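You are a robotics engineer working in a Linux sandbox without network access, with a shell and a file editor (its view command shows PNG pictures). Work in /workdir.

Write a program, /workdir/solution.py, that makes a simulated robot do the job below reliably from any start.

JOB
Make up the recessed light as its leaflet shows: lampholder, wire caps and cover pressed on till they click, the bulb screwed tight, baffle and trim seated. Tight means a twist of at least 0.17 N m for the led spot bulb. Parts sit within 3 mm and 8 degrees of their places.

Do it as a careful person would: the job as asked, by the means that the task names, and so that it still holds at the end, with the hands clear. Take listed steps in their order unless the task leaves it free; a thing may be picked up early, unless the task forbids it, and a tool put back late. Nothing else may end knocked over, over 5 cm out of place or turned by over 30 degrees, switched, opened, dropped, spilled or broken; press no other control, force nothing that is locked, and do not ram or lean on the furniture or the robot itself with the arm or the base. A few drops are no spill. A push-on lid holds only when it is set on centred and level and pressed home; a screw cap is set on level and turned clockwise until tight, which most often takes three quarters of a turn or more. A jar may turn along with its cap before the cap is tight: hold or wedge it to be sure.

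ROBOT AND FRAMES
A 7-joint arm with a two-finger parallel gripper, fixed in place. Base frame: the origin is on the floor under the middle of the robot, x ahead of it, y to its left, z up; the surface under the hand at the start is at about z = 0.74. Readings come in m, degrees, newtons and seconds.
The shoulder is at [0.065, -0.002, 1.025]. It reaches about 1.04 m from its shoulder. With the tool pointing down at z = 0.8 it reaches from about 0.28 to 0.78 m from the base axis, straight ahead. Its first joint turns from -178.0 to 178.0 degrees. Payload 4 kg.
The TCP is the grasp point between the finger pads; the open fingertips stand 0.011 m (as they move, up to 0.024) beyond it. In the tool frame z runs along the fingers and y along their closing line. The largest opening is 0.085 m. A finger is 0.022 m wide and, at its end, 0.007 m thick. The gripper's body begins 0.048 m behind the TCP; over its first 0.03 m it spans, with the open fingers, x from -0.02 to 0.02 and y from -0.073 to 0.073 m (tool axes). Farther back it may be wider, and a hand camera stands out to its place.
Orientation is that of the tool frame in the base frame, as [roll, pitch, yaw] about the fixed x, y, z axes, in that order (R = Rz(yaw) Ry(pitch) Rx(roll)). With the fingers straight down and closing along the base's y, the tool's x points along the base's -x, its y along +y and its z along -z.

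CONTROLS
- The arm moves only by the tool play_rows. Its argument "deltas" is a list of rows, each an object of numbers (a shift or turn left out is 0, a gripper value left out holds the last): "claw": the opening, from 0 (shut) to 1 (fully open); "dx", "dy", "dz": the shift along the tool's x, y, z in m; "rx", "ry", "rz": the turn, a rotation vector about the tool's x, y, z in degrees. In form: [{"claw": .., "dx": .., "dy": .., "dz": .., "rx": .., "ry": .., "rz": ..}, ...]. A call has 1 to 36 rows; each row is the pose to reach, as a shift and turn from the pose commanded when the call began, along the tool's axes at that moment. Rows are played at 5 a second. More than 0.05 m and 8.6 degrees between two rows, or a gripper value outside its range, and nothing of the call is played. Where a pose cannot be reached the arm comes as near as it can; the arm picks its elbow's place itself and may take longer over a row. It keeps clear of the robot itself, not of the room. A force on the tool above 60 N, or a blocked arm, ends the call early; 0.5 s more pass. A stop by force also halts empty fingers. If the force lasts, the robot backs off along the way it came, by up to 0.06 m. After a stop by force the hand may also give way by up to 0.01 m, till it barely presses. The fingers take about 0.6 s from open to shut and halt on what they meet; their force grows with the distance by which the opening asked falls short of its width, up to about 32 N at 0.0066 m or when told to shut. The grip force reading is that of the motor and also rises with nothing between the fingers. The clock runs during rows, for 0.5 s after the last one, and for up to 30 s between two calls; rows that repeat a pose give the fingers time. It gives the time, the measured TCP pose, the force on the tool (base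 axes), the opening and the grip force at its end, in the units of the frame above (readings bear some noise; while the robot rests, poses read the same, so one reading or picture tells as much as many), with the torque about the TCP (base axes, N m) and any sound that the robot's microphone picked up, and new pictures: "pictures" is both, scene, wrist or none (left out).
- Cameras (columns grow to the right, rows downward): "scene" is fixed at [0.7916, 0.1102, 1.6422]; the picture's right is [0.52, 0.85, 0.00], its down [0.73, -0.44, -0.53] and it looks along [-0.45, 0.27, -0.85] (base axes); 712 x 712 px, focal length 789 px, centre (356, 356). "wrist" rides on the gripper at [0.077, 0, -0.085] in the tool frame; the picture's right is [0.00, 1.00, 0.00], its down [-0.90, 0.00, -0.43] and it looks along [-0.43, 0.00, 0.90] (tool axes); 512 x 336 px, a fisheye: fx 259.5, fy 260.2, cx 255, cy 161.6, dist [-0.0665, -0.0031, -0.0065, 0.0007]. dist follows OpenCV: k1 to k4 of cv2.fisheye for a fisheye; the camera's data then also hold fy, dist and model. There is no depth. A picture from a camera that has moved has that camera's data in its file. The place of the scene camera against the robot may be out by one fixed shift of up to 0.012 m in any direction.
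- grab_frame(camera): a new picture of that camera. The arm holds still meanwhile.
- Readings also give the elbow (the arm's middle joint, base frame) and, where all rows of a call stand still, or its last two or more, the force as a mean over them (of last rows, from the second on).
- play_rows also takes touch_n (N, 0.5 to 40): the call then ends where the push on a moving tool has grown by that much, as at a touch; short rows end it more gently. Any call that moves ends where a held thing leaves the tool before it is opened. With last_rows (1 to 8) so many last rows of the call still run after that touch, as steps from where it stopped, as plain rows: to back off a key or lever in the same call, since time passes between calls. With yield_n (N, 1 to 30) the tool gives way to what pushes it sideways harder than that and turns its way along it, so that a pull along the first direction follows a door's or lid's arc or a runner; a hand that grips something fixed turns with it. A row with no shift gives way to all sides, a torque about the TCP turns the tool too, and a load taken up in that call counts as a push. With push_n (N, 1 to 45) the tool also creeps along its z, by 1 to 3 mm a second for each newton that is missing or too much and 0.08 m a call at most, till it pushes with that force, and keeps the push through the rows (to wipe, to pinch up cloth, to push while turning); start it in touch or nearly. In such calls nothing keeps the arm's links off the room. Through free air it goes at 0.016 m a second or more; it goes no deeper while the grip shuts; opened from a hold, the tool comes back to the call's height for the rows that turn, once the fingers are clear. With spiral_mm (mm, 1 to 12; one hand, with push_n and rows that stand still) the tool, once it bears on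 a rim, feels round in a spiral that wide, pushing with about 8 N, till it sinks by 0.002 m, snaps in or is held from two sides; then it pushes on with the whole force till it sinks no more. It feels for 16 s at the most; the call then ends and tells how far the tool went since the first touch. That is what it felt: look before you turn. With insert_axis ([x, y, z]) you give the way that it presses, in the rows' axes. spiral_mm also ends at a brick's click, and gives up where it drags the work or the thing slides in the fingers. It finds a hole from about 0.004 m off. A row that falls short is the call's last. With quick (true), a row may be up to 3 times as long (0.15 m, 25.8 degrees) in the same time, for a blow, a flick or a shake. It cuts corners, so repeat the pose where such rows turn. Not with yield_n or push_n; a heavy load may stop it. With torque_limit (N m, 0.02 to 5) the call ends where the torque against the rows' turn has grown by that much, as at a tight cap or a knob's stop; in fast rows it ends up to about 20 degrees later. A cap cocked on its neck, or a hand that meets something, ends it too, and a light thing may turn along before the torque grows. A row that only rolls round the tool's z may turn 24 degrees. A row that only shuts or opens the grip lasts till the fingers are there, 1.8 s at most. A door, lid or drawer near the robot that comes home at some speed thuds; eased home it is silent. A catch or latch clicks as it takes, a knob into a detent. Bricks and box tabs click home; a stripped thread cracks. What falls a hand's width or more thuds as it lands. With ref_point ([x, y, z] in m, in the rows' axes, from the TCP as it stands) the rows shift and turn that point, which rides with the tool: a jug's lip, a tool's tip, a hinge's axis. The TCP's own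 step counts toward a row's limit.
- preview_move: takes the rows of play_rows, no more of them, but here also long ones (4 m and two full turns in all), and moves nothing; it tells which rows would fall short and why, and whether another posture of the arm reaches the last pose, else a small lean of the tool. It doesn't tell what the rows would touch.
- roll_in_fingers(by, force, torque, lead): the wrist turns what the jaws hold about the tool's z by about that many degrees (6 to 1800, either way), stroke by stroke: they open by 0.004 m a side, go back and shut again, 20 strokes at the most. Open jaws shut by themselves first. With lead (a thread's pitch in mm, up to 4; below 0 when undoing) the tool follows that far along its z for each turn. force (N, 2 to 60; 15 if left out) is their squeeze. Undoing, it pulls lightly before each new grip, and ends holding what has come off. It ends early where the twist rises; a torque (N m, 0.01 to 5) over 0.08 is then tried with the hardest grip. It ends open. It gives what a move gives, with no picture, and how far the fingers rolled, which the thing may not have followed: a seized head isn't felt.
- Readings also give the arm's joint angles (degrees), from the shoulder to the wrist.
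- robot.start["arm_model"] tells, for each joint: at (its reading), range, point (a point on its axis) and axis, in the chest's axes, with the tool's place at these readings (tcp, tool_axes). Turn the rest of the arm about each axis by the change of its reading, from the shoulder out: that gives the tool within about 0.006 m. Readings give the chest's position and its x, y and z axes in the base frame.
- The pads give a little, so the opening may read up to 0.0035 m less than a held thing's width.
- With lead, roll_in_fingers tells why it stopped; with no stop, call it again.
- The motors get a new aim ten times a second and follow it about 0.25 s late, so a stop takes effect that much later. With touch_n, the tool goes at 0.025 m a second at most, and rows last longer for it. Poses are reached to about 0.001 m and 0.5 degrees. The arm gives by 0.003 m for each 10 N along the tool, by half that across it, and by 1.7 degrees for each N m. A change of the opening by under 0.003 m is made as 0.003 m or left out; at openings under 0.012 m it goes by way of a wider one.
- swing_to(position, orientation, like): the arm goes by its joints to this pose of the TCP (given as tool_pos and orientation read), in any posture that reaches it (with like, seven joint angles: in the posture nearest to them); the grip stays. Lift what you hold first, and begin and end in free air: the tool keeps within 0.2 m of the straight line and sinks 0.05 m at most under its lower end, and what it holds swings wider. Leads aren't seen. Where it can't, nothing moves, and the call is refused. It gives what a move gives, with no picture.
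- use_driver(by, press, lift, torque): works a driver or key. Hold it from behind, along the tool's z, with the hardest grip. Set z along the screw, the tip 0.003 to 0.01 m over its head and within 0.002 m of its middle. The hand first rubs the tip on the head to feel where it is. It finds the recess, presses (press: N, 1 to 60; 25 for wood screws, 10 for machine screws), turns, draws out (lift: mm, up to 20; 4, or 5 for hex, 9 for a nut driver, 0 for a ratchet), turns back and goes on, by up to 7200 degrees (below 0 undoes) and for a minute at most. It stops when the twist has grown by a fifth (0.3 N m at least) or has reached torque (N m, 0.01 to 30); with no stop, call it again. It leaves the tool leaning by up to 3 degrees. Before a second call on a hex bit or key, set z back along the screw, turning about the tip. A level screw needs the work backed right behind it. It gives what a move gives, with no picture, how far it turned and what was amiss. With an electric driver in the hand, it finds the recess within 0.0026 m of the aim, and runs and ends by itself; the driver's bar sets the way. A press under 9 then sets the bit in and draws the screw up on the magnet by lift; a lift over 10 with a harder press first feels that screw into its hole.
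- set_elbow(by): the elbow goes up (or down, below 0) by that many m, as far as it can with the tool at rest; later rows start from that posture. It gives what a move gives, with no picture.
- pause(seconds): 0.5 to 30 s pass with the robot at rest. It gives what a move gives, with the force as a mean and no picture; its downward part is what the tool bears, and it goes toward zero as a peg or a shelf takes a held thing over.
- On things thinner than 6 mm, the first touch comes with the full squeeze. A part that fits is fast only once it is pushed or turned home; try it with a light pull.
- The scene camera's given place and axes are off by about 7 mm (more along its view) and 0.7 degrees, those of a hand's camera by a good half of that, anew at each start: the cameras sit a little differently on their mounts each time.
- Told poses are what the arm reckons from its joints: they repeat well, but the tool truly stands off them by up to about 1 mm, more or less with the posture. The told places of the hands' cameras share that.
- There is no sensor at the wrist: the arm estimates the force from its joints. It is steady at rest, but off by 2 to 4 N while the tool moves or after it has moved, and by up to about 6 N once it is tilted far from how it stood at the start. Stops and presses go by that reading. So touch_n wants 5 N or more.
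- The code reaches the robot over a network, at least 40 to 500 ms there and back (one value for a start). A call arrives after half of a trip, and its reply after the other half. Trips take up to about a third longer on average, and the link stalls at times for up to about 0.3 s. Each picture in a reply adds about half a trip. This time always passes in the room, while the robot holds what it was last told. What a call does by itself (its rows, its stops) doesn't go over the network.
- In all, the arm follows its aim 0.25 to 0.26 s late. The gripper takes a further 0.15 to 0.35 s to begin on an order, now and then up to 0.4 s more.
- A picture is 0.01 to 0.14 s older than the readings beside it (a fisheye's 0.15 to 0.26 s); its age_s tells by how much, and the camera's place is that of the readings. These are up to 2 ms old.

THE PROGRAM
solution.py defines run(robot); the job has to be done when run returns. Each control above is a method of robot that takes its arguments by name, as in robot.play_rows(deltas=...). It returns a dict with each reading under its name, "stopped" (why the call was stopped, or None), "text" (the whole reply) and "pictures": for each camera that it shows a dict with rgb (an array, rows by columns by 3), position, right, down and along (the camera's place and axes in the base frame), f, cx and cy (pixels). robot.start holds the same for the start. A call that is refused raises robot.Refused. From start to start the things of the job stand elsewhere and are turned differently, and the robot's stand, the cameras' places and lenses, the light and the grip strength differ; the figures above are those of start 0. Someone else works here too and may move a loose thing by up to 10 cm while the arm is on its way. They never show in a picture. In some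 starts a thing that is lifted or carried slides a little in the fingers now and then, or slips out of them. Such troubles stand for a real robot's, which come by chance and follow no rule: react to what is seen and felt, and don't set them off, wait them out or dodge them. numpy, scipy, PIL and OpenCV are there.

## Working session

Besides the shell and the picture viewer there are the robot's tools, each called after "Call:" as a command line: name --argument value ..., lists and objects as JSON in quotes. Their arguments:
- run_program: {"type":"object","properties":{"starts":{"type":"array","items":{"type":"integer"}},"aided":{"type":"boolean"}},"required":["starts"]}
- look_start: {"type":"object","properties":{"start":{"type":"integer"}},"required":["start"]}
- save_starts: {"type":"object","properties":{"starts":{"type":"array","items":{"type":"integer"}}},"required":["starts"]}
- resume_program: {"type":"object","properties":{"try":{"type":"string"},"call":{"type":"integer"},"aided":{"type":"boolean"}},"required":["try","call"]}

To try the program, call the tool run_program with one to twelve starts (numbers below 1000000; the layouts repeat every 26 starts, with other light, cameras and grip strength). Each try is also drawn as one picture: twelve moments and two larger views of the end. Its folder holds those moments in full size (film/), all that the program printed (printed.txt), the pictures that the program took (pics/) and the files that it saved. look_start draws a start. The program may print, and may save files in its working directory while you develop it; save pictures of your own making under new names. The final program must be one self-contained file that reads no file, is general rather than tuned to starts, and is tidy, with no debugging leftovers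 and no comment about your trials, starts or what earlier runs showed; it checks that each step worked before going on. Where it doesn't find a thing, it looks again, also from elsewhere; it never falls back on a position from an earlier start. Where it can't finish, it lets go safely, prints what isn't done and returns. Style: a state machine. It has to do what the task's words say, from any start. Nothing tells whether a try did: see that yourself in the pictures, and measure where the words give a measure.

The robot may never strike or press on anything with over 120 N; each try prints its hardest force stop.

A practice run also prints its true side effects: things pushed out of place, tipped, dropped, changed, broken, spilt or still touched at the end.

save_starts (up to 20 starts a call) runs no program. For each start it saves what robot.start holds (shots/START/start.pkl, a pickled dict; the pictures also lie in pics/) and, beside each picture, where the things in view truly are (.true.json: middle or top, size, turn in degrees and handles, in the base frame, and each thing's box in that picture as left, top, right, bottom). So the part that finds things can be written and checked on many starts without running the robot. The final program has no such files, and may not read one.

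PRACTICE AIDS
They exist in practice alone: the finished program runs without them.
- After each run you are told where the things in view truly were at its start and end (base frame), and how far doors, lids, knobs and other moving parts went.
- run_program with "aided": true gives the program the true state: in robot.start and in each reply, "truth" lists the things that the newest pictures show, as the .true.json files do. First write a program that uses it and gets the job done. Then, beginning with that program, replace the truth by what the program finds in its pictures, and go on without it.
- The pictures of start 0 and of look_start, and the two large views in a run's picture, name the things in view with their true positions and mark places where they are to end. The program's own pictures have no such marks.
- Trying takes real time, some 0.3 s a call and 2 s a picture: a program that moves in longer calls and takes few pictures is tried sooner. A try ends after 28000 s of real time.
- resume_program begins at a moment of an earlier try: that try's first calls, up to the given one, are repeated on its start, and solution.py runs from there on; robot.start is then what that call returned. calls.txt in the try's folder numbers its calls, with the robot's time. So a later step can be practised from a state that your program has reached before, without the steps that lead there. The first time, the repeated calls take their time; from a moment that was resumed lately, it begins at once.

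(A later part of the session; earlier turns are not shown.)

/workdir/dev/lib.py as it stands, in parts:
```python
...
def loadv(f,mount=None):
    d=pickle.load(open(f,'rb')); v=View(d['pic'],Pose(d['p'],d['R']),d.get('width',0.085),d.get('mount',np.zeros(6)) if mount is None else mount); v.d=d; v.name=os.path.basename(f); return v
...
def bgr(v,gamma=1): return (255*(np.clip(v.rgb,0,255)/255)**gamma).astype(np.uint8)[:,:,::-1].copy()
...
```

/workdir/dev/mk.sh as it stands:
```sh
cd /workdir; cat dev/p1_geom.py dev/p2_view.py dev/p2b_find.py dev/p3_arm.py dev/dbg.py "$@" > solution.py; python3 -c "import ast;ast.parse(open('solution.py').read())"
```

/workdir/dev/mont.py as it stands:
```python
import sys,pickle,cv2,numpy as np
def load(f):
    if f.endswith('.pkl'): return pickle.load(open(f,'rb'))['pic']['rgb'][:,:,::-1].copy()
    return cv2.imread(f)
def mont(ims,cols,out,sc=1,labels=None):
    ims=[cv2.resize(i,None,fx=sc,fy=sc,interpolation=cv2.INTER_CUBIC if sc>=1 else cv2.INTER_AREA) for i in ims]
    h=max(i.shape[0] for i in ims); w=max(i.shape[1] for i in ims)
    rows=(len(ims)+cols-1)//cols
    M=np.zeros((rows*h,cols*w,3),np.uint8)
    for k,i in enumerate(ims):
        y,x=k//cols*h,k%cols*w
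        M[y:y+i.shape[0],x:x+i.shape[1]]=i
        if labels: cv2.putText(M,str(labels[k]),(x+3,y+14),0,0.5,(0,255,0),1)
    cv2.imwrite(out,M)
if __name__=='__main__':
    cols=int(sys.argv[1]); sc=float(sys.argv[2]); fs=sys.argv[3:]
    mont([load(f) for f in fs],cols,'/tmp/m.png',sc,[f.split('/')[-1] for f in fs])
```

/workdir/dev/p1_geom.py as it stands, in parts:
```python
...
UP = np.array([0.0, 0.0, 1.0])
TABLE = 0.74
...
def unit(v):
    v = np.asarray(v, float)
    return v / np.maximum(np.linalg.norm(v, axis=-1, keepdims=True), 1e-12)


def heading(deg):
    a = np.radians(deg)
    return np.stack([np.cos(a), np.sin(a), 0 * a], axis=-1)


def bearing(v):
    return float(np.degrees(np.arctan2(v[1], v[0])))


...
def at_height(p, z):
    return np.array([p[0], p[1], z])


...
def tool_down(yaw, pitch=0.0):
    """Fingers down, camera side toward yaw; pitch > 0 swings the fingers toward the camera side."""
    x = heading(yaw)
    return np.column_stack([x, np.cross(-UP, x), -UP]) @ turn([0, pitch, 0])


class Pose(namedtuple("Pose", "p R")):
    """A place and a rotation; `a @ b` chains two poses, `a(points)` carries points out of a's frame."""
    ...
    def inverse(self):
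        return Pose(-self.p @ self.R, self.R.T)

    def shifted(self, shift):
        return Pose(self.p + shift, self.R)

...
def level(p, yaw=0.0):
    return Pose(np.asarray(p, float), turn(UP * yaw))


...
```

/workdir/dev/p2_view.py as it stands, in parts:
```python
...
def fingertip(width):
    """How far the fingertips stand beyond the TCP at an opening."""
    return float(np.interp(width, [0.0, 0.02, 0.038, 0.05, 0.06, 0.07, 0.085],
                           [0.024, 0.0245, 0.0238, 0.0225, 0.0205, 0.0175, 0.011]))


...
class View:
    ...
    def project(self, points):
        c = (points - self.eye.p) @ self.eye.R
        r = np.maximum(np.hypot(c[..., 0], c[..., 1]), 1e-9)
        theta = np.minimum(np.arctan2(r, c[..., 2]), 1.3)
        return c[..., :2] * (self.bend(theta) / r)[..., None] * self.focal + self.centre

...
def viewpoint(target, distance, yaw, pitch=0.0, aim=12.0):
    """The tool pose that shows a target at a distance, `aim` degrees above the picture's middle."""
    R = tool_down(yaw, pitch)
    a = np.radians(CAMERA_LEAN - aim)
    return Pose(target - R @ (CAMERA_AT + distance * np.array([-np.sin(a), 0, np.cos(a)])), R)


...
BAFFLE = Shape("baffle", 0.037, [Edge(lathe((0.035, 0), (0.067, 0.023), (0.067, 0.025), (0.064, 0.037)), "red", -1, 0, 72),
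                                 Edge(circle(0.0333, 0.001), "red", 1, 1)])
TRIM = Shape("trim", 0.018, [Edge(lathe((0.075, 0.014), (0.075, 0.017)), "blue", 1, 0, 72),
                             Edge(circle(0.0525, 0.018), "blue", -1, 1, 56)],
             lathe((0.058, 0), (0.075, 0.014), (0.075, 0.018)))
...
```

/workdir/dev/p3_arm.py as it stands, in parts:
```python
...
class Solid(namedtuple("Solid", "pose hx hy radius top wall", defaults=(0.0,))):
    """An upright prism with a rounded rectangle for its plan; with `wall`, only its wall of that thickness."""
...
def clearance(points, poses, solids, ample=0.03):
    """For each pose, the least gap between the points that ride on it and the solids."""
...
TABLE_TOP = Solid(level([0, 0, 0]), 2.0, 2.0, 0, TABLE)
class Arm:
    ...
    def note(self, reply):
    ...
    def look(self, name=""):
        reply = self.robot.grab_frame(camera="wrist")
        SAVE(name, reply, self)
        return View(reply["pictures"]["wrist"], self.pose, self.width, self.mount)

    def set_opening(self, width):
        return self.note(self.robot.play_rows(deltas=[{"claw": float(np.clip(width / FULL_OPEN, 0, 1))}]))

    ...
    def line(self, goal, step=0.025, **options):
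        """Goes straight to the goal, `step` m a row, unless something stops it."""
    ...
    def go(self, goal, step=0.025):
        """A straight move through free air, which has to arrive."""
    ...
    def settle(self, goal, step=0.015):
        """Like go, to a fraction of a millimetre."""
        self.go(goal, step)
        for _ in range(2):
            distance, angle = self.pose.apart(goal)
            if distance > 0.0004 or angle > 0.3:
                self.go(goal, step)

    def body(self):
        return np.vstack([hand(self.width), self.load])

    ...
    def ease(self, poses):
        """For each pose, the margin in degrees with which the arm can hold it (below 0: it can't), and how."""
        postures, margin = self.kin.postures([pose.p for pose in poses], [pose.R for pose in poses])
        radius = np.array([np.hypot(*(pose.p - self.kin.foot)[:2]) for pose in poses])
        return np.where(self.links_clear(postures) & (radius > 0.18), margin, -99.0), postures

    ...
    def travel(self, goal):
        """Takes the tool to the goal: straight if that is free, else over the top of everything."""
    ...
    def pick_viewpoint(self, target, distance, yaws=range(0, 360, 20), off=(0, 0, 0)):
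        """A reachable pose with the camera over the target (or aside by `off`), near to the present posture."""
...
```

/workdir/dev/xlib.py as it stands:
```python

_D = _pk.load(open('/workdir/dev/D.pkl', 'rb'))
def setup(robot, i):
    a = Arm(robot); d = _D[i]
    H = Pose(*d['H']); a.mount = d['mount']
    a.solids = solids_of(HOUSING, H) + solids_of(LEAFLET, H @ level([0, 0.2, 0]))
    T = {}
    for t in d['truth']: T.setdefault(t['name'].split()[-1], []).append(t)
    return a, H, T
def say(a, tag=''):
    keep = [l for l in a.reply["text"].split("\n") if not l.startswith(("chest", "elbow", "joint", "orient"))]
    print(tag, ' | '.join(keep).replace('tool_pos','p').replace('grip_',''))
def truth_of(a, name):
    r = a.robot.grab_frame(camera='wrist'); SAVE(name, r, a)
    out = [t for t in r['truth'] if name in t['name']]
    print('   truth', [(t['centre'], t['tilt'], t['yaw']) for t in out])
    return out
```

View /tmp/m.png

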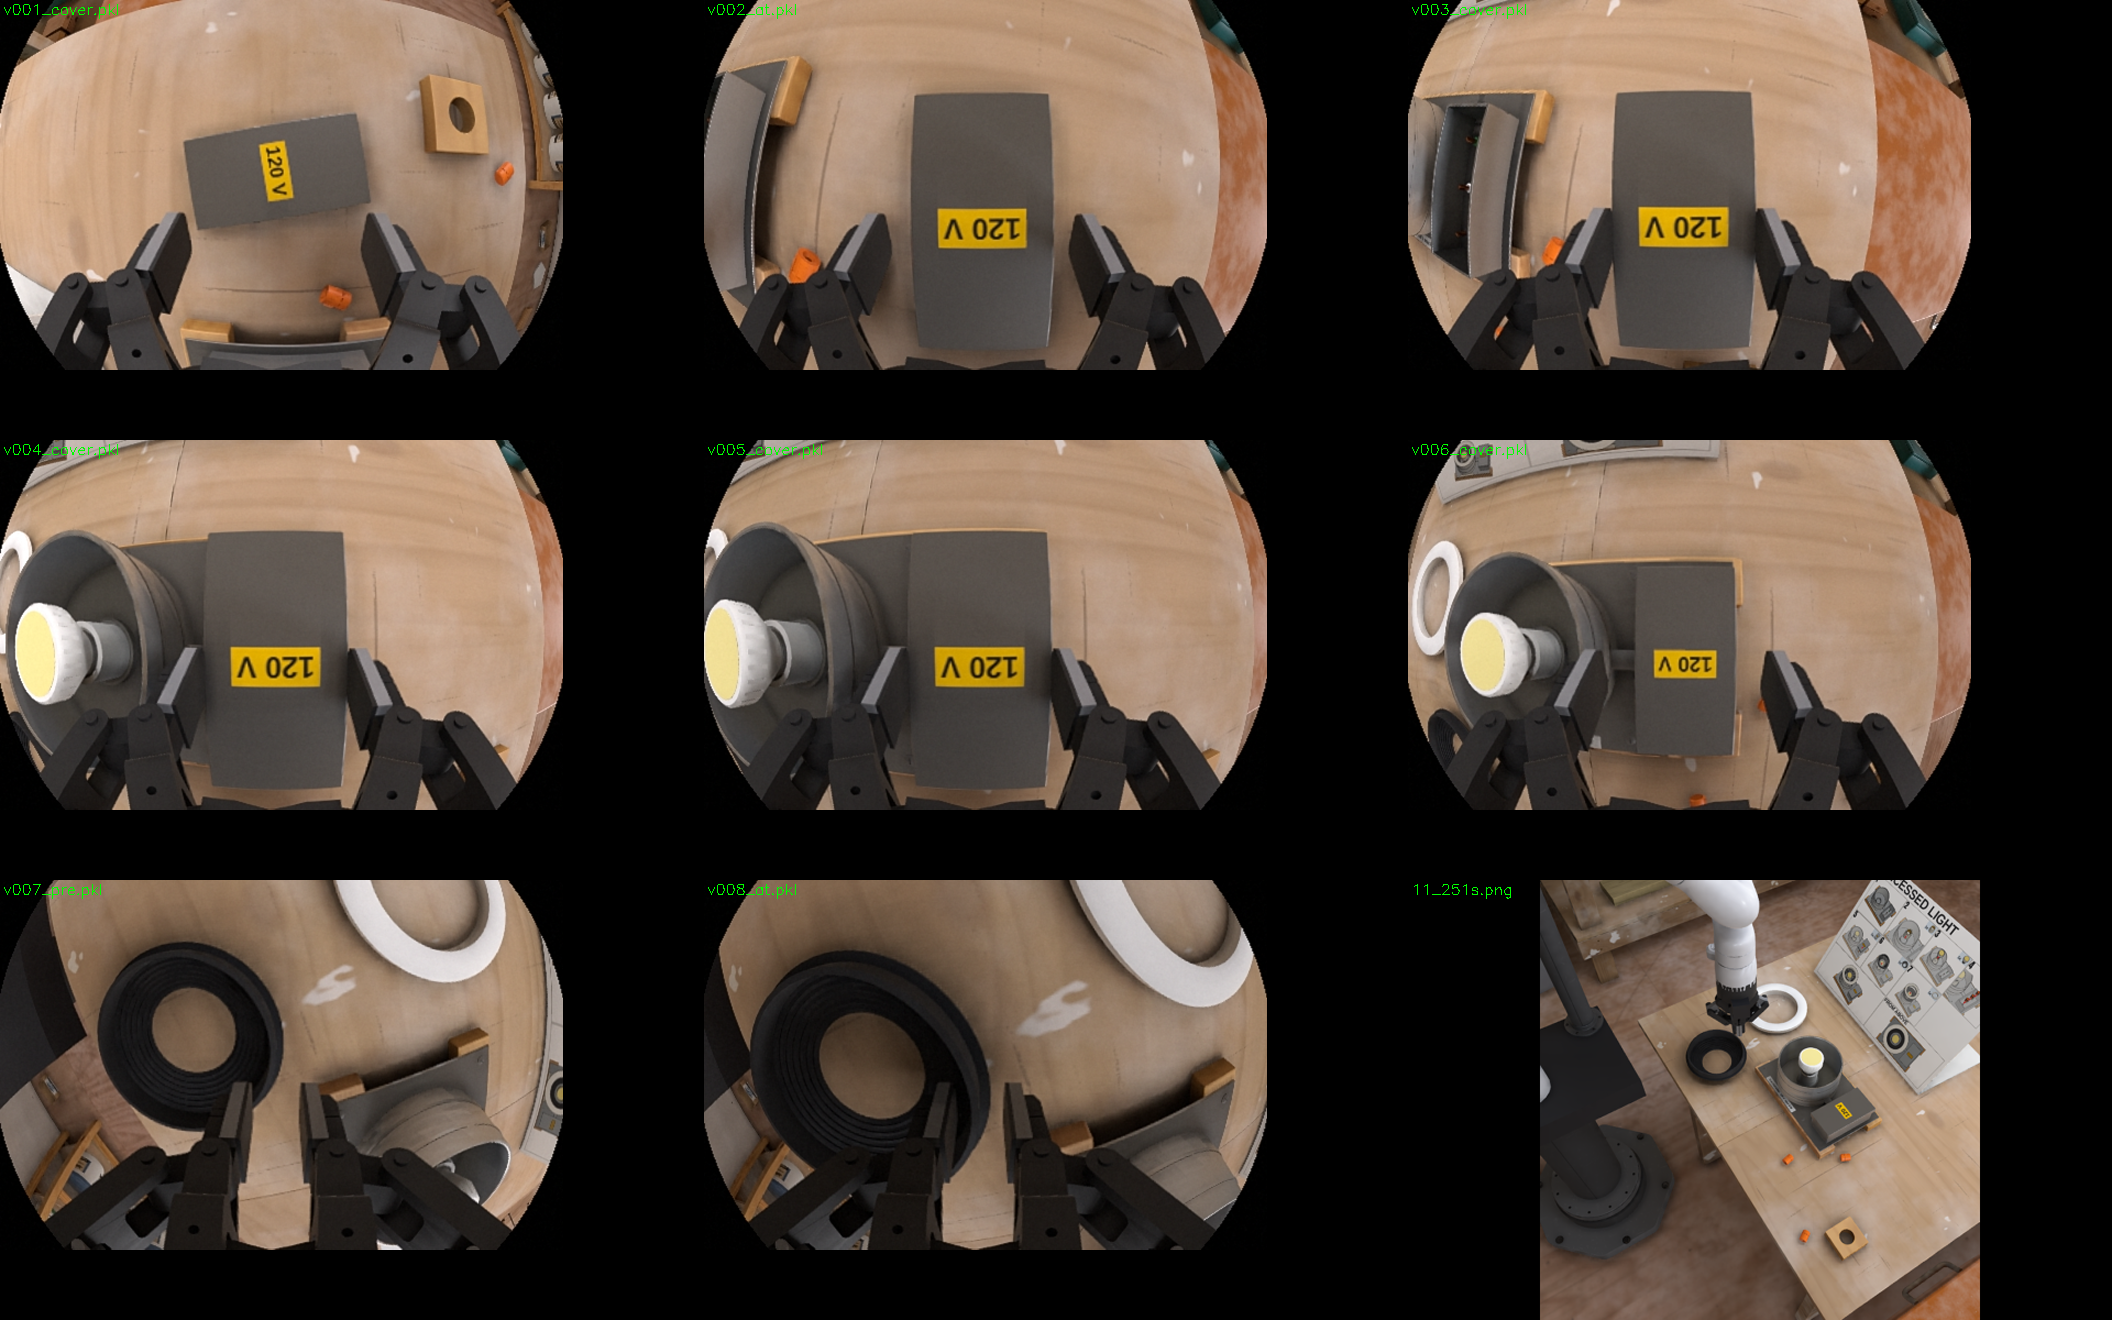

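```bash
cd /workdir; cat > dev/x7.py <<'E'

def run(robot):
    a,H,T=setup(robot,0)
    a.solids+=[Solid(H,0,0,0.026,0.846)]
    p=at_height(T['baffle'][0]['centre'],TABLE)
    a.set_opening(0.085)
    for name in ('baffle','ring'):
      p=at_height(T[name][0]['centre'],TABLE)
      a.solids+=[Solid(level(p),0,0,0.075,0.78)]
      for pitch,aim,d in ((-50,0,0.17),(-40,5,0.15),(0,0,0.17)):
        c=[viewpoint(p+UP*0.02,d,y,pitch,aim) for y in range(0,360,15)]
        m=a.ease(c)[0]; cl=clearance(a.body(),c,a.solids+[TABLE_TOP]); k=np.argmax(np.minimum(m,20)+1000*np.minimum(cl,0.012))
        print(name,pitch,m[k],cl[k])
        if m[k]>10 and cl[k]>0.008: a.travel(c[k]); a.look(name)
E
sh dev/mk.sh dev/xlib.py dev/x7.py
```

```text
(no output)
```

Call:
resume_program --try "015_start0" --call 97 --aided true

```text
start 0: the program ran to its end; ended at 285 s after 19 calls; force stops 0; side effects: none; picture: runs/016_start0/film.png
truly, at the start (base frame, m): light baffle middle [0.198, 0.374, 0.758], turned -52.0 degrees; light trim ring middle [0.145, 0.576, 0.749], turned -8.0 degrees; porcelain lampholder middle [0.341, 0.632, 0.759], turned -124.0 degrees; led spot bulb middle [0.597, 0.422, 0.76], turned 10.0 degrees; push-on wire cap middle [0.544, 0.486, 0.747], turned -115.0 degrees; push-on wire cap middle [0.489, 0.387, 0.747], turned 100.0 degrees; push-on wire cap middle [0.632, 0.329, 0.747], turned 121.0 degrees; splice cover middle [0.633, 0.527, 0.745], turned -171.0 degrees
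truly, at the end (base frame, m): light baffle middle [0.198, 0.374, 0.758], turned -52.0 degrees; light trim ring middle [0.145, 0.576, 0.749], turned -8.0 degrees; porcelain lampholder middle [0.36, 0.52, 0.781], turned -128.0 degrees; led spot bulb middle [0.36, 0.52, 0.812], turned -173.0 degrees; push-on wire cap middle [0.544, 0.486, 0.747], turned -115.0 degrees; push-on wire cap middle [0.489, 0.387, 0.747], turned 100.0 degrees; push-on wire cap middle [0.632, 0.329, 0.747], turned 121.0 degrees; splice cover middle [0.478, 0.52, 0.799], turned -180.0 degrees; recessed light leaflet middle [0.3, 0.816, 0.873], turned -2.0 degrees
baffle -50 33.13244554458652 0.011415923405199813
baffle -40 45.66207782183727 0.022747249715409756
baffle 0 31.587096346155022 0.03
ring -50 24.097631417840887 0.011415923405199813
ring -40 20.81248877496978 0.022747249715409756
ring 0 58.1270696057008 0.03
```

```bash
cd /workdir; cat > /tmp/a.py <<'E'
import sys; sys.path.insert(0,'/workdir/dev')
from lib import *
d=sorted(glob.glob('/workdir/runs/*_start0'))[-1]
ims=[]
for f in sorted(glob.glob(d+'/v*.pkl')):
    v=loadv(f); name='baffle' if 'baffle' in f else 'ring'
    c=at_height([t for t in v.d['truth'] if name in t['name']][0]['centre'],TABLE)
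    # resample on the vertical plane through the axis that faces the camera
    side=np.cross(UP,unit(at_height(v.eye.p-c,0)))
    z,r=np.meshgrid(np.arange(0.075,-0.035,-0.0002),np.arange(-0.09,0.09,0.0002),indexing='ij')
    px=v.project(c+r[...,None]*side+z[...,None]*UP).astype(np.float32)
    im=cv2.remap(bgr(v,0.45 if name=='baffle' else 1.6),px,None,cv2.INTER_CUBIC)
    for zz in range(0,50,10): cv2.line(im,(0,(75-zz)*5),(30,(75-zz)*5),(0,255,0),1)
    for rr in range(-80,81,10): cv2.line(im,((rr+90)*5,540),((rr+90)*5,550),(0,255,0),1)
    print(f,np.degrees(np.arcsin(unit(v.eye.p-c-0.02*UP)[2])))
    ims.append(im)
mont(ims,2,'/tmp/m.png',1)
E
python3 /tmp/a.py
```

```text
/workdir/runs/016_start0/v001_baffle.pkl 16.489137567324292
/workdir/runs/016_start0/v002_baffle.pkl 31.793184355499434
/workdir/runs/016_start0/v003_baffle.pkl 66.35179919647955
/workdir/runs/016_start0/v004_ring.pkl 16.193025319202405
/workdir/runs/016_start0/v005_ring.pkl 31.98923975129746
/workdir/runs/016_start0/v006_ring.pkl 66.1335927960712
```

View /tmp/m.png

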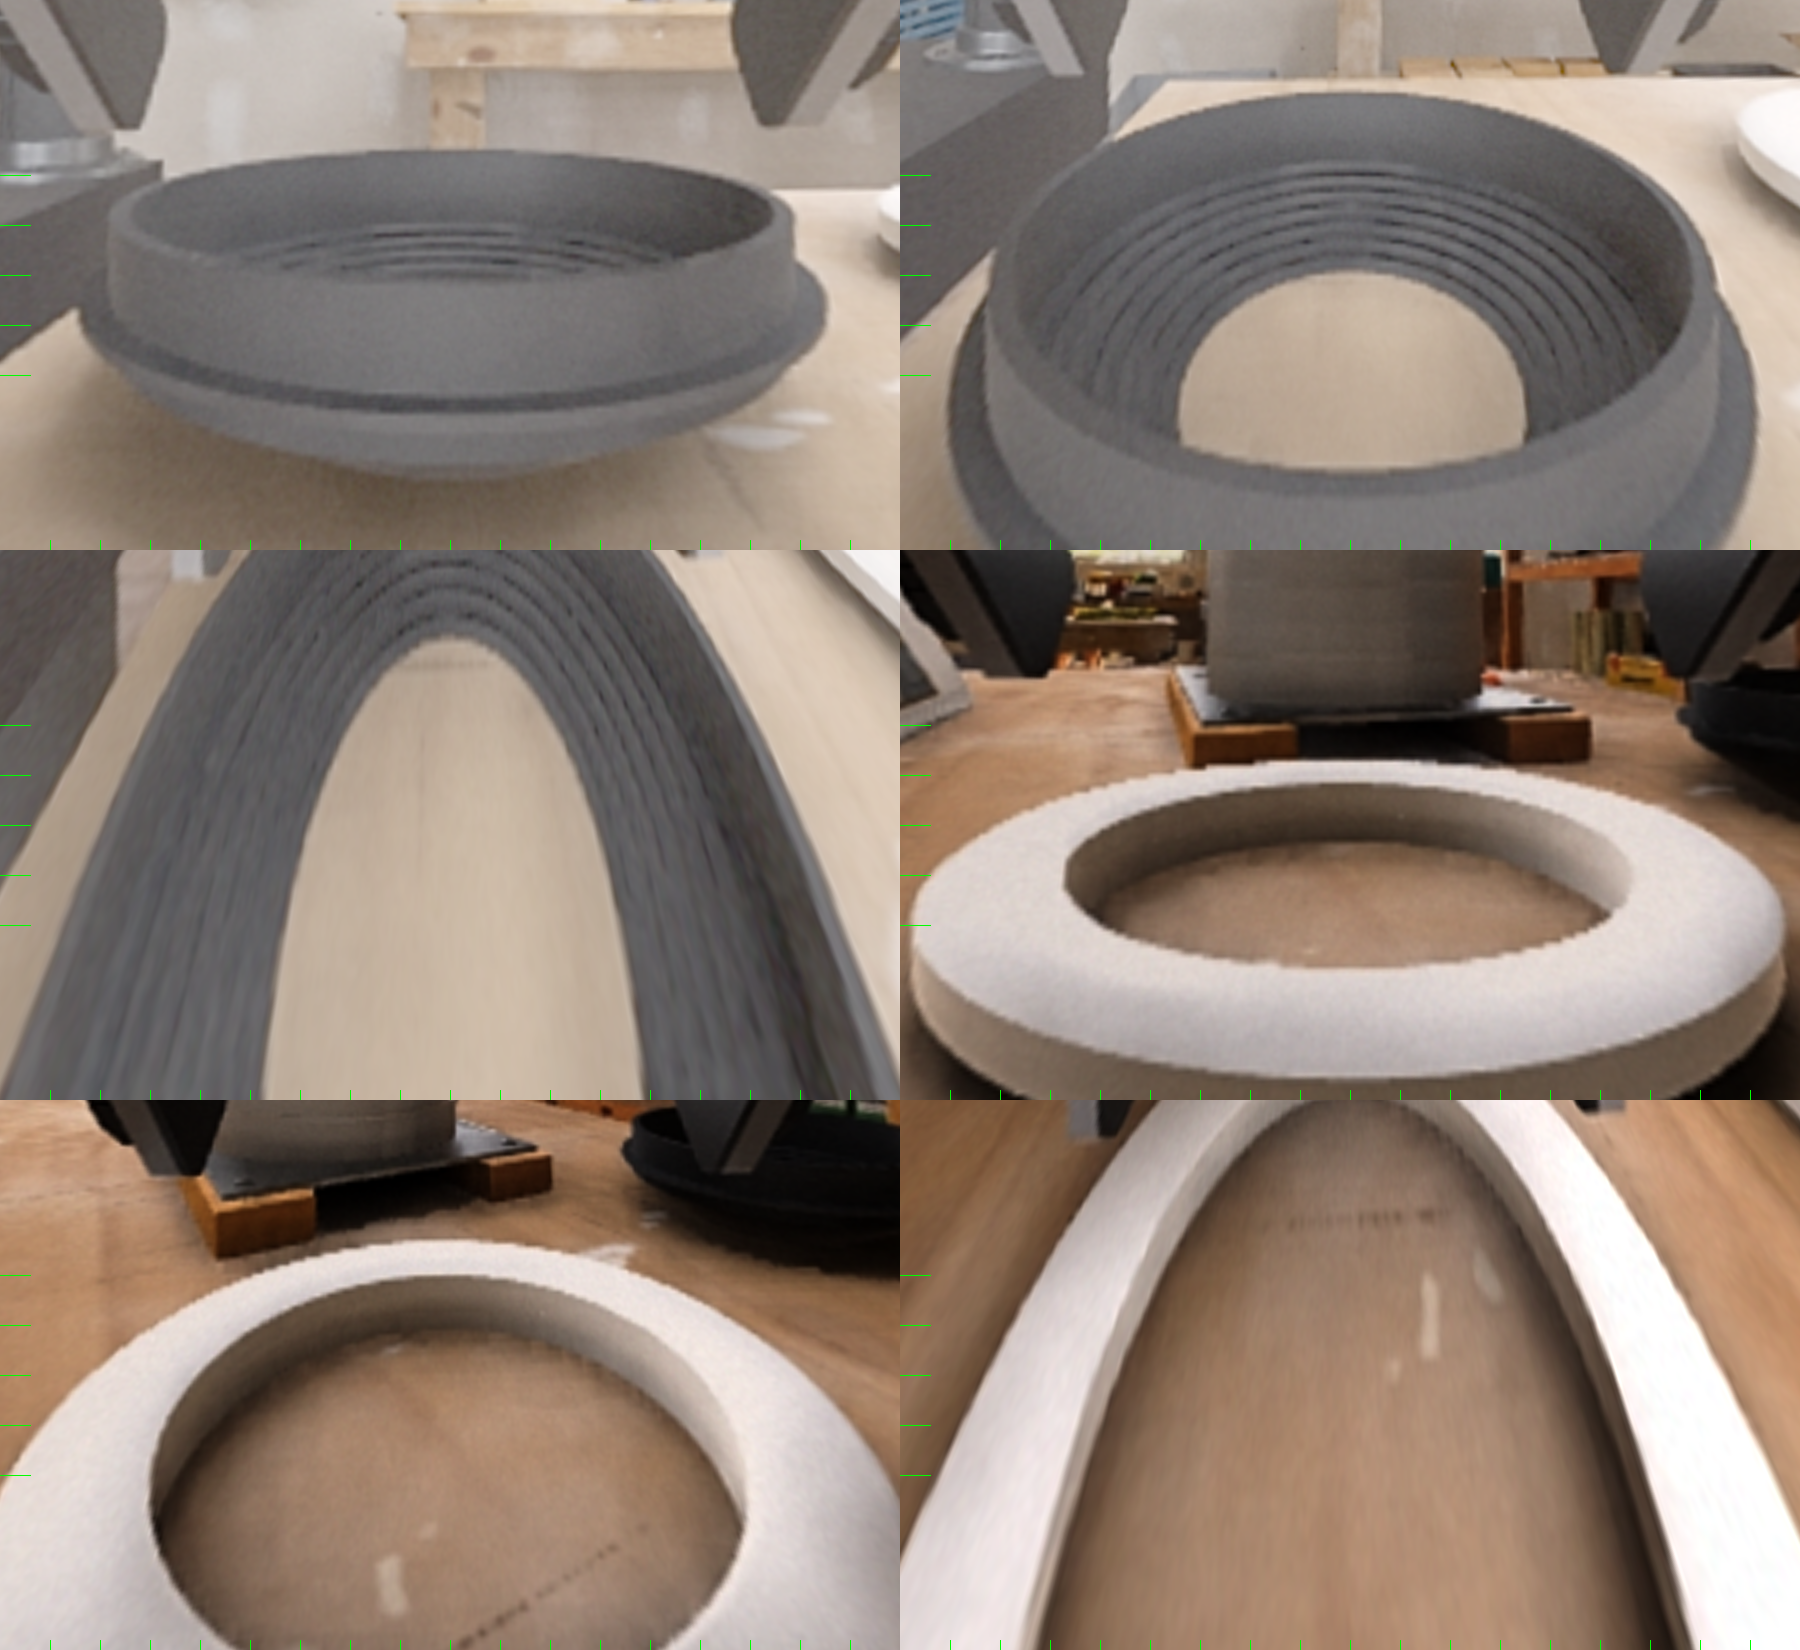

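```bash
cd /workdir; cat > dev/x8.py <<'E'

def run(robot):
    a,H,T=setup(robot,0)
    a.solids+=[Solid(H,0,0,0.026,0.846)]
    p=at_height(T['baffle'][0]['centre'],TABLE)
    for r,z in ((0.061,0.027),(0.061,0.0245),(0.063,0.021),(0.063,0.018)):
        side=bearing(p-a.kin.foot)
        g=Pose(p+r*heading(side)+UP*(z+fingertip(0.004)),tool_down(side+90))
        a.set_opening(0.022); a.travel(g.shifted(UP*0.04)); a.settle(g)
        a.set_opening(0); a.note(robot.pause(seconds=0.5)); print(z,a.width,a.reply['grip_force'],a.force)
        for dz in (0.005,0.015,0.04,0.08):
            a.line(g.shifted(UP*dz),0.005); t=truth_of(a,'baffle')[0]
            if a.reply['stopped']: print('lost'); break
        print('  ',a.width,a.force,a.reply['torque'])
        a.line(g.shifted(UP*0.001),0.005,touch_n=8); a.set_opening(0.022); a.go(g.shifted(UP*0.05)); p=at_height(truth_of(a,'baffle')[0]['centre'],TABLE)
E
sh dev/mk.sh dev/xlib.py dev/x8.py
```

```text
(no output)
```

Call:
resume_program --try "015_start0" --call 97 --aided true

```text
start 0: the program ran to its end; ended at 335 s after 75 calls; force stops 0; side effects: none; picture: runs/017_start0/film.png
truly, at the start (base frame, m): light baffle middle [0.198, 0.374, 0.758], turned -52.0 degrees; light trim ring middle [0.145, 0.576, 0.749], turned -8.0 degrees; porcelain lampholder middle [0.341, 0.632, 0.759], turned -124.0 degrees; led spot bulb middle [0.597, 0.422, 0.76], turned 10.0 degrees; push-on wire cap middle [0.544, 0.486, 0.747], turned -115.0 degrees; push-on wire cap middle [0.489, 0.387, 0.747], turned 100.0 degrees; push-on wire cap middle [0.632, 0.329, 0.747], turned 121.0 degrees; splice cover middle [0.633, 0.527, 0.745], turned -171.0 degrees
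truly, at the end (base frame, m): light baffle middle [0.197, 0.377, 0.758], turned -53.0 degrees; light trim ring middle [0.145, 0.576, 0.749], turned -8.0 degrees; porcelain lampholder middle [0.36, 0.52, 0.781], turned -128.0 degrees; led spot bulb middle [0.36, 0.52, 0.812], turned -173.0 degrees; push-on wire cap middle [0.544, 0.486, 0.747], turned -115.0 degrees; push-on wire cap middle [0.489, 0.387, 0.747], turned 100.0 degrees; push-on wire cap middle [0.632, 0.329, 0.747], turned 121.0 degrees; splice cover middle [0.478, 0.52, 0.799], turned -180.0 degrees; recessed light leaflet middle [0.3, 0.816, 0.873], turned -2.0 degrees
0.027 0.004 28.0 [-1.1  1.2  1.1]
   truth [([0.199, 0.375, 0.763], 0, -52.0)]
   truth [([0.199, 0.375, 0.773], 0, -52.0)]
   truth [([0.199, 0.374, 0.799], 0, -52.0)]
   truth [([0.198, 0.374, 0.839], 0, -52.0)]
   0.004 [-0.6  0.8 -0.3] [-0.15, -0.16, 0.04]
   truth [([0.198, 0.375, 0.758], 0, -51.0)]
0.0245 0.004 27.5 [-2.1  2.2  2.3]
   truth [([0.199, 0.375, 0.763], 0, -51.0)]
   truth [([0.198, 0.376, 0.774], 1, -52.0)]
   truth [([0.198, 0.375, 0.799], 0, -51.0)]
   truth [([0.198, 0.375, 0.838], 0, -51.0)]
   0.004 [-0.9  1.   1.1] [-0.06, -0.16, 0.15]
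   truth [([0.199, 0.375, 0.758], 0, -51.0)]
0.021 0.0079 31.5 [-2.1  0.1  0.8]
   truth [([0.198, 0.376, 0.764], 1, -52.0)]
   truth [([0.199, 0.376, 0.774], 1, -52.0)]
   truth [([0.198, 0.376, 0.799], 1, -52.0)]
   truth [([0.198, 0.375, 0.839], 1, -52.0)]
   0.0079 [-1.5  2.   0.6] [-0.33, -0.22, 0.0]
   truth [([0.198, 0.376, 0.758], 0, -52.0)]
0.018 0.0079 31.8 [-2.3  0.9  0.5]
   truth [([0.196, 0.378, 0.762], 1, -53.0)]
   truth [([0.198, 0.376, 0.773], 0, -52.0)]
   truth [([0.198, 0.377, 0.798], 0, -52.0)]
   truth [([0.198, 0.377, 0.838], 0, -52.0)]
   0.0079 [-1.4  0.7 -0.4] [-0.04, -0.21, 0.03]
   truth [([0.197, 0.377, 0.758], 0, -53.0)]
```

```bash
cd /workdir; cat > dev/x8.py <<'E'

def run(robot):
    a,H,T=setup(robot,0)
    a.solids+=[Solid(H,0,0,0.026,0.846)]
    p=at_height(T['baffle'][0]['centre'],TABLE)
    for r,z in ((0.061,0.027),(0.061,0.027),(0.063,0.0195)):
        side=bearing(p-a.kin.foot)
        g=Pose(p+r*heading(side)+UP*(z+fingertip(0.004)),tool_down(side+90))
        a.set_opening(0.022); a.travel(g.shifted(UP*0.04)); a.settle(g)
        a.set_opening(0); print(z,a.width,a.reply['grip_force'],a.force)
        a.line(g.shifted(UP*0.06)); t=truth_of(a,'baffle')[0]
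        if a.reply['stopped']: print('lost')
        else: a.line(g.shifted(UP*0.001),0.005,touch_n=8)
        a.set_opening(0.022); a.go(g.shifted(UP*0.05)); p=at_height(truth_of(a,'baffle')[0]['centre'],TABLE)
    for name,shape,r,z,w,op,gz in (('baffle',BAFFLE,0.063,0.0195,0.008,0.022,0.0685),('ring',TRIM,0.0638,0.002,0.0225,0.04,0.090)):
        if name=='ring': p=at_height(T[name][0]['centre'],TABLE)
        side=bearing(a.kin.foot-p) if name=='ring' else bearing(p-a.kin.foot)
        g=Pose(p+r*heading(side)+UP*(z+fingertip(w)),tool_down(side+90))
        grip=g.inverse()@level(p)
        goal=level(H([0,0,gz]),bearing(a.kin.foot-H.p)-side)@grip.inverse()
        a.set_opening(op); a.travel(g.shifted(UP*0.06)); a.settle(g); a.set_opening(0); say(a,'shut')
        a.go(g.shifted(UP*0.06),0.008); truth_of(a,name); a.load=grip(shape.hull)
        a.travel(goal.shifted(UP*0.06)); a.settle(goal.shifted(UP*0.03)); truth_of(a,name)
        a.line(goal.shifted(-UP*0.01),0.002,touch_n=6); say(a,'touch'); truth_of(a,name)
        a.set_opening(w+0.012); a.load=np.zeros((0,3)); a.go(a.pose.shifted(UP*0.06)); truth_of(a,name)
    a.travel(a.pick_viewpoint(H([0,0,0.1]),0.22)); a.look('end')
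E
sh dev/mk.sh dev/xlib.py dev/x8.py
```

```text
(no output)
```

Call:
resume_program --try "015_start0" --call 97 --aided true

```text
start 0: the program ran to its end; ended at 348 s after 75 calls; force stops 0; side effects: none; picture: runs/018_start0/film.png
truly, at the start (base frame, m): light baffle middle [0.198, 0.374, 0.758], turned -52.0 degrees; light trim ring middle [0.145, 0.576, 0.749], turned -8.0 degrees; porcelain lampholder middle [0.341, 0.632, 0.759], turned -124.0 degrees; led spot bulb middle [0.597, 0.422, 0.76], turned 10.0 degrees; push-on wire cap middle [0.544, 0.486, 0.747], turned -115.0 degrees; push-on wire cap middle [0.489, 0.387, 0.747], turned 100.0 degrees; push-on wire cap middle [0.632, 0.329, 0.747], turned 121.0 degrees; splice cover middle [0.633, 0.527, 0.745], turned -171.0 degrees
truly, at the end (base frame, m): light baffle middle [0.36, 0.52, 0.826], turned 117.0 degrees; light trim ring middle [0.36, 0.52, 0.846], turned -30.0 degrees; porcelain lampholder middle [0.36, 0.52, 0.781], turned -128.0 degrees; led spot bulb middle [0.36, 0.52, 0.812], turned -173.0 degrees; push-on wire cap middle [0.544, 0.486, 0.747], turned -115.0 degrees; push-on wire cap middle [0.489, 0.387, 0.747], turned 100.0 degrees; push-on wire cap middle [0.632, 0.329, 0.747], turned 121.0 degrees; splice cover middle [0.478, 0.52, 0.799], turned -180.0 degrees; recessed light leaflet middle [0.3, 0.816, 0.873], turned -2.0 degrees
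0.027 0.004 27.5 [-1.1  1.2  1.2]
   truth [([0.199, 0.374, 0.818], 0, -52.0)]
   truth [([0.198, 0.374, 0.758], 0, -52.0)]
0.027 0.004 28.1 [-1.   0.5  3.2]
   truth [([0.199, 0.375, 0.819], 0, -52.0)]
   truth [([0.198, 0.374, 0.758], 0, -52.0)]
0.0195 0.0079 31.9 [-2.2  0.8  3. ]
   truth [([0.2, 0.376, 0.813], 0, -54.0)]
   truth [([0.199, 0.377, 0.758], 0, -54.0)]
shut t: 292.9 | p: [0.2202, 0.4362, 0.7838] | force: [-1.9, -0.5, 2.5] | mean force: [-1.93, -0.57, 2.53] | torque: [0.05, -0.34, 0.06] | width: 0.0073 | force: 31.5
   truth [([0.2, 0.378, 0.819], 1, -54.0)]
   truth [([0.359, 0.52, 0.858], 1, 117.0)]
touch t: 315.8 | p: [0.3289, 0.4657, 0.8517] | force: [-0.7, 3.0, 2.6] | torque: [-0.42, -0.08, 0.09] | width: 0.0073 | force: 31.3 | stopped in row 19: the force on the tool changed by as much as was asked; the commanded pose now lies on the row's line, as far along as the tool got
   truth [([0.359, 0.52, 0.827], 1, 117.0)]
   truth [([0.359, 0.52, 0.826], 0, 117.0)]
shut t: 327.7 | p: [0.1357, 0.5131, 0.7666] | force: [0.4, 0.9, 2.4] | mean force: [0.2, 0.89, 2.29] | torque: [-0.12, 0.07, 0.11] | width: 0.0229 | force: 31.9
   truth [([0.145, 0.575, 0.809], 0, -9.0)]
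   truth [([0.36, 0.52, 0.869], 0, -30.0)]
touch t: 342.1 | p: [0.3284, 0.4653, 0.8638] | force: [-1.3, 0.7, 0.9] | torque: [-0.18, -0.15, 0.09] | width: 0.0229 | force: 31.9 | stopped in row 15: the force on the tool changed by as much as was asked; the commanded pose now lies on the row's line, as far along as the tool got
   truth [([0.36, 0.52, 0.846], 0, -30.0)]
   truth [([0.36, 0.52, 0.846], 0, -30.0)]
```

View /workdir/runs/018_start0/film.png

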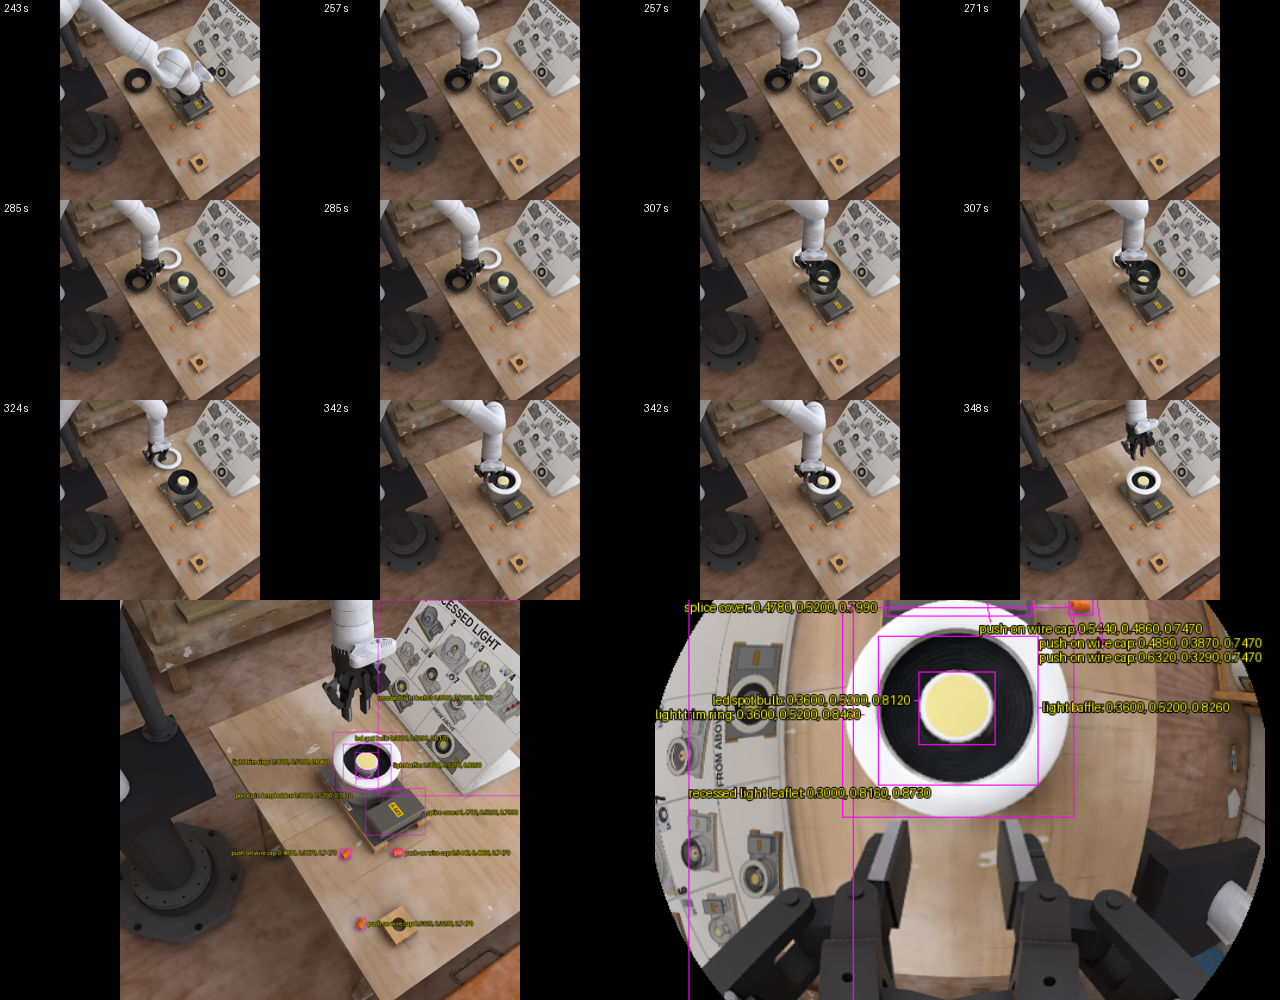

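```bash
cd /workdir; tail -1 runs/018_start0/calls.txt; cat > dev/x9.py <<'E'

def run(robot):
    a,H,T=setup(robot,0)
    a.solids+=[Solid(H,0,0,0.075,0.856)]
    a.set_opening(0)
    for side in (240,60):
        g=Pose(H.p+0.061*heading(side)+UP*(0.115+0.024),tool_down(side+90))
        a.travel(g.shifted(UP*0.02)); a.line(g.shifted(-UP*0.01),0.002,touch_n=6); say(a,'touch')
        a.note(robot.play_rows(deltas=[{}]*10,push_n=30)); say(a,'push')
        a.go(g.shifted(UP*0.05)); truth_of(a,'ring'); truth_of(a,'baffle')
    a.set_opening(0.085)
    c=[viewpoint(H([0,0,0.1]),0.2,y,-62,5) for y in range(0,360,15)]
    m=a.ease(c)[0]; cl=clearance(a.body(),c,a.solids+[TABLE_TOP]); k=np.argmax(np.minimum(m,20)+1000*np.minimum(cl,0.02))
    a.travel(c[k]); a.look('side')
E
sh dev/mk.sh dev/xlib.py dev/x9.py
```

```text
172 347.5 s grab_frame
```

Call:
resume_program --try "018_start0" --call 171 --aided true

```text
start 0: the program ran to its end; ended at 386 s after 19 calls; force stops 0; side effects: none; picture: runs/019_start0/film.png
truly, at the start (base frame, m): light baffle middle [0.198, 0.374, 0.758], turned -52.0 degrees; light trim ring middle [0.145, 0.576, 0.749], turned -8.0 degrees; porcelain lampholder middle [0.341, 0.632, 0.759], turned -124.0 degrees; led spot bulb middle [0.597, 0.422, 0.76], turned 10.0 degrees; push-on wire cap middle [0.544, 0.486, 0.747], turned -115.0 degrees; push-on wire cap middle [0.489, 0.387, 0.747], turned 100.0 degrees; push-on wire cap middle [0.632, 0.329, 0.747], turned 121.0 degrees; splice cover middle [0.633, 0.527, 0.745], turned -171.0 degrees
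truly, at the end (base frame, m): light baffle middle [0.36, 0.52, 0.826], turned 118.0 degrees; light trim ring middle [0.359, 0.52, 0.846], turned -30.0 degrees; porcelain lampholder middle [0.36, 0.52, 0.781], turned -128.0 degrees; led spot bulb middle [0.36, 0.52, 0.812], turned -173.0 degrees; push-on wire cap middle [0.544, 0.486, 0.747], turned -115.0 degrees; push-on wire cap middle [0.489, 0.387, 0.747], turned 100.0 degrees; push-on wire cap middle [0.632, 0.329, 0.747], turned 121.0 degrees; splice cover middle [0.478, 0.52, 0.799], turned -180.0 degrees; recessed light leaflet middle [0.3, 0.816, 0.873], turned -2.0 degrees
touch t: 355.6 | p: [0.3295, 0.4679, 0.8786] | force: [-0.8, 0.9, 3.5] | torque: [-0.16, -0.05, 0.19] | width: 0.0 | force: 26.0 | stopped in row 14: the force on the tool changed by as much as was asked; the commanded pose now lies on the row's line, as far along as the tool got
push t: 358.3 | p: [0.3296, 0.468, 0.8784] | force: [-3.7, -5.8, 29.9] | mean force: [-3.29, -4.9, 26.14] | torque: [-0.42, 0.15, 0.18] | width: 0.0 | force: 22.0
   truth [([0.359, 0.52, 0.846], 0, -30.0)]
   truth [([0.36, 0.52, 0.826], 0, 118.0)]
touch t: 375.2 | p: [0.3905, 0.5736, 0.8789] | force: [-2.2, 1.9, 5.1] | torque: [-0.25, -0.36, 0.12] | width: 0.0 | force: 25.8 | stopped in row 12: the force on the tool changed by as much as was asked; the commanded pose now lies on the row's line, as far along as the tool got
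push t: 377.9 | p: [0.3913, 0.5747, 0.879] | force: [-5.3, -6.3, 30.1] | mean force: [-4.75, -4.92, 25.13] | torque: [-0.16, -0.12, 0.11] | width: 0.0 | force: 21.4
   truth [([0.359, 0.52, 0.846], 0, -30.0)]
   truth [([0.36, 0.52, 0.826], 0, 118.0)]
```

```bash
cd /workdir; python3 dev/mont.py 1 2 runs/019_start0/v*side.pkl
```

```text
(no output)
```

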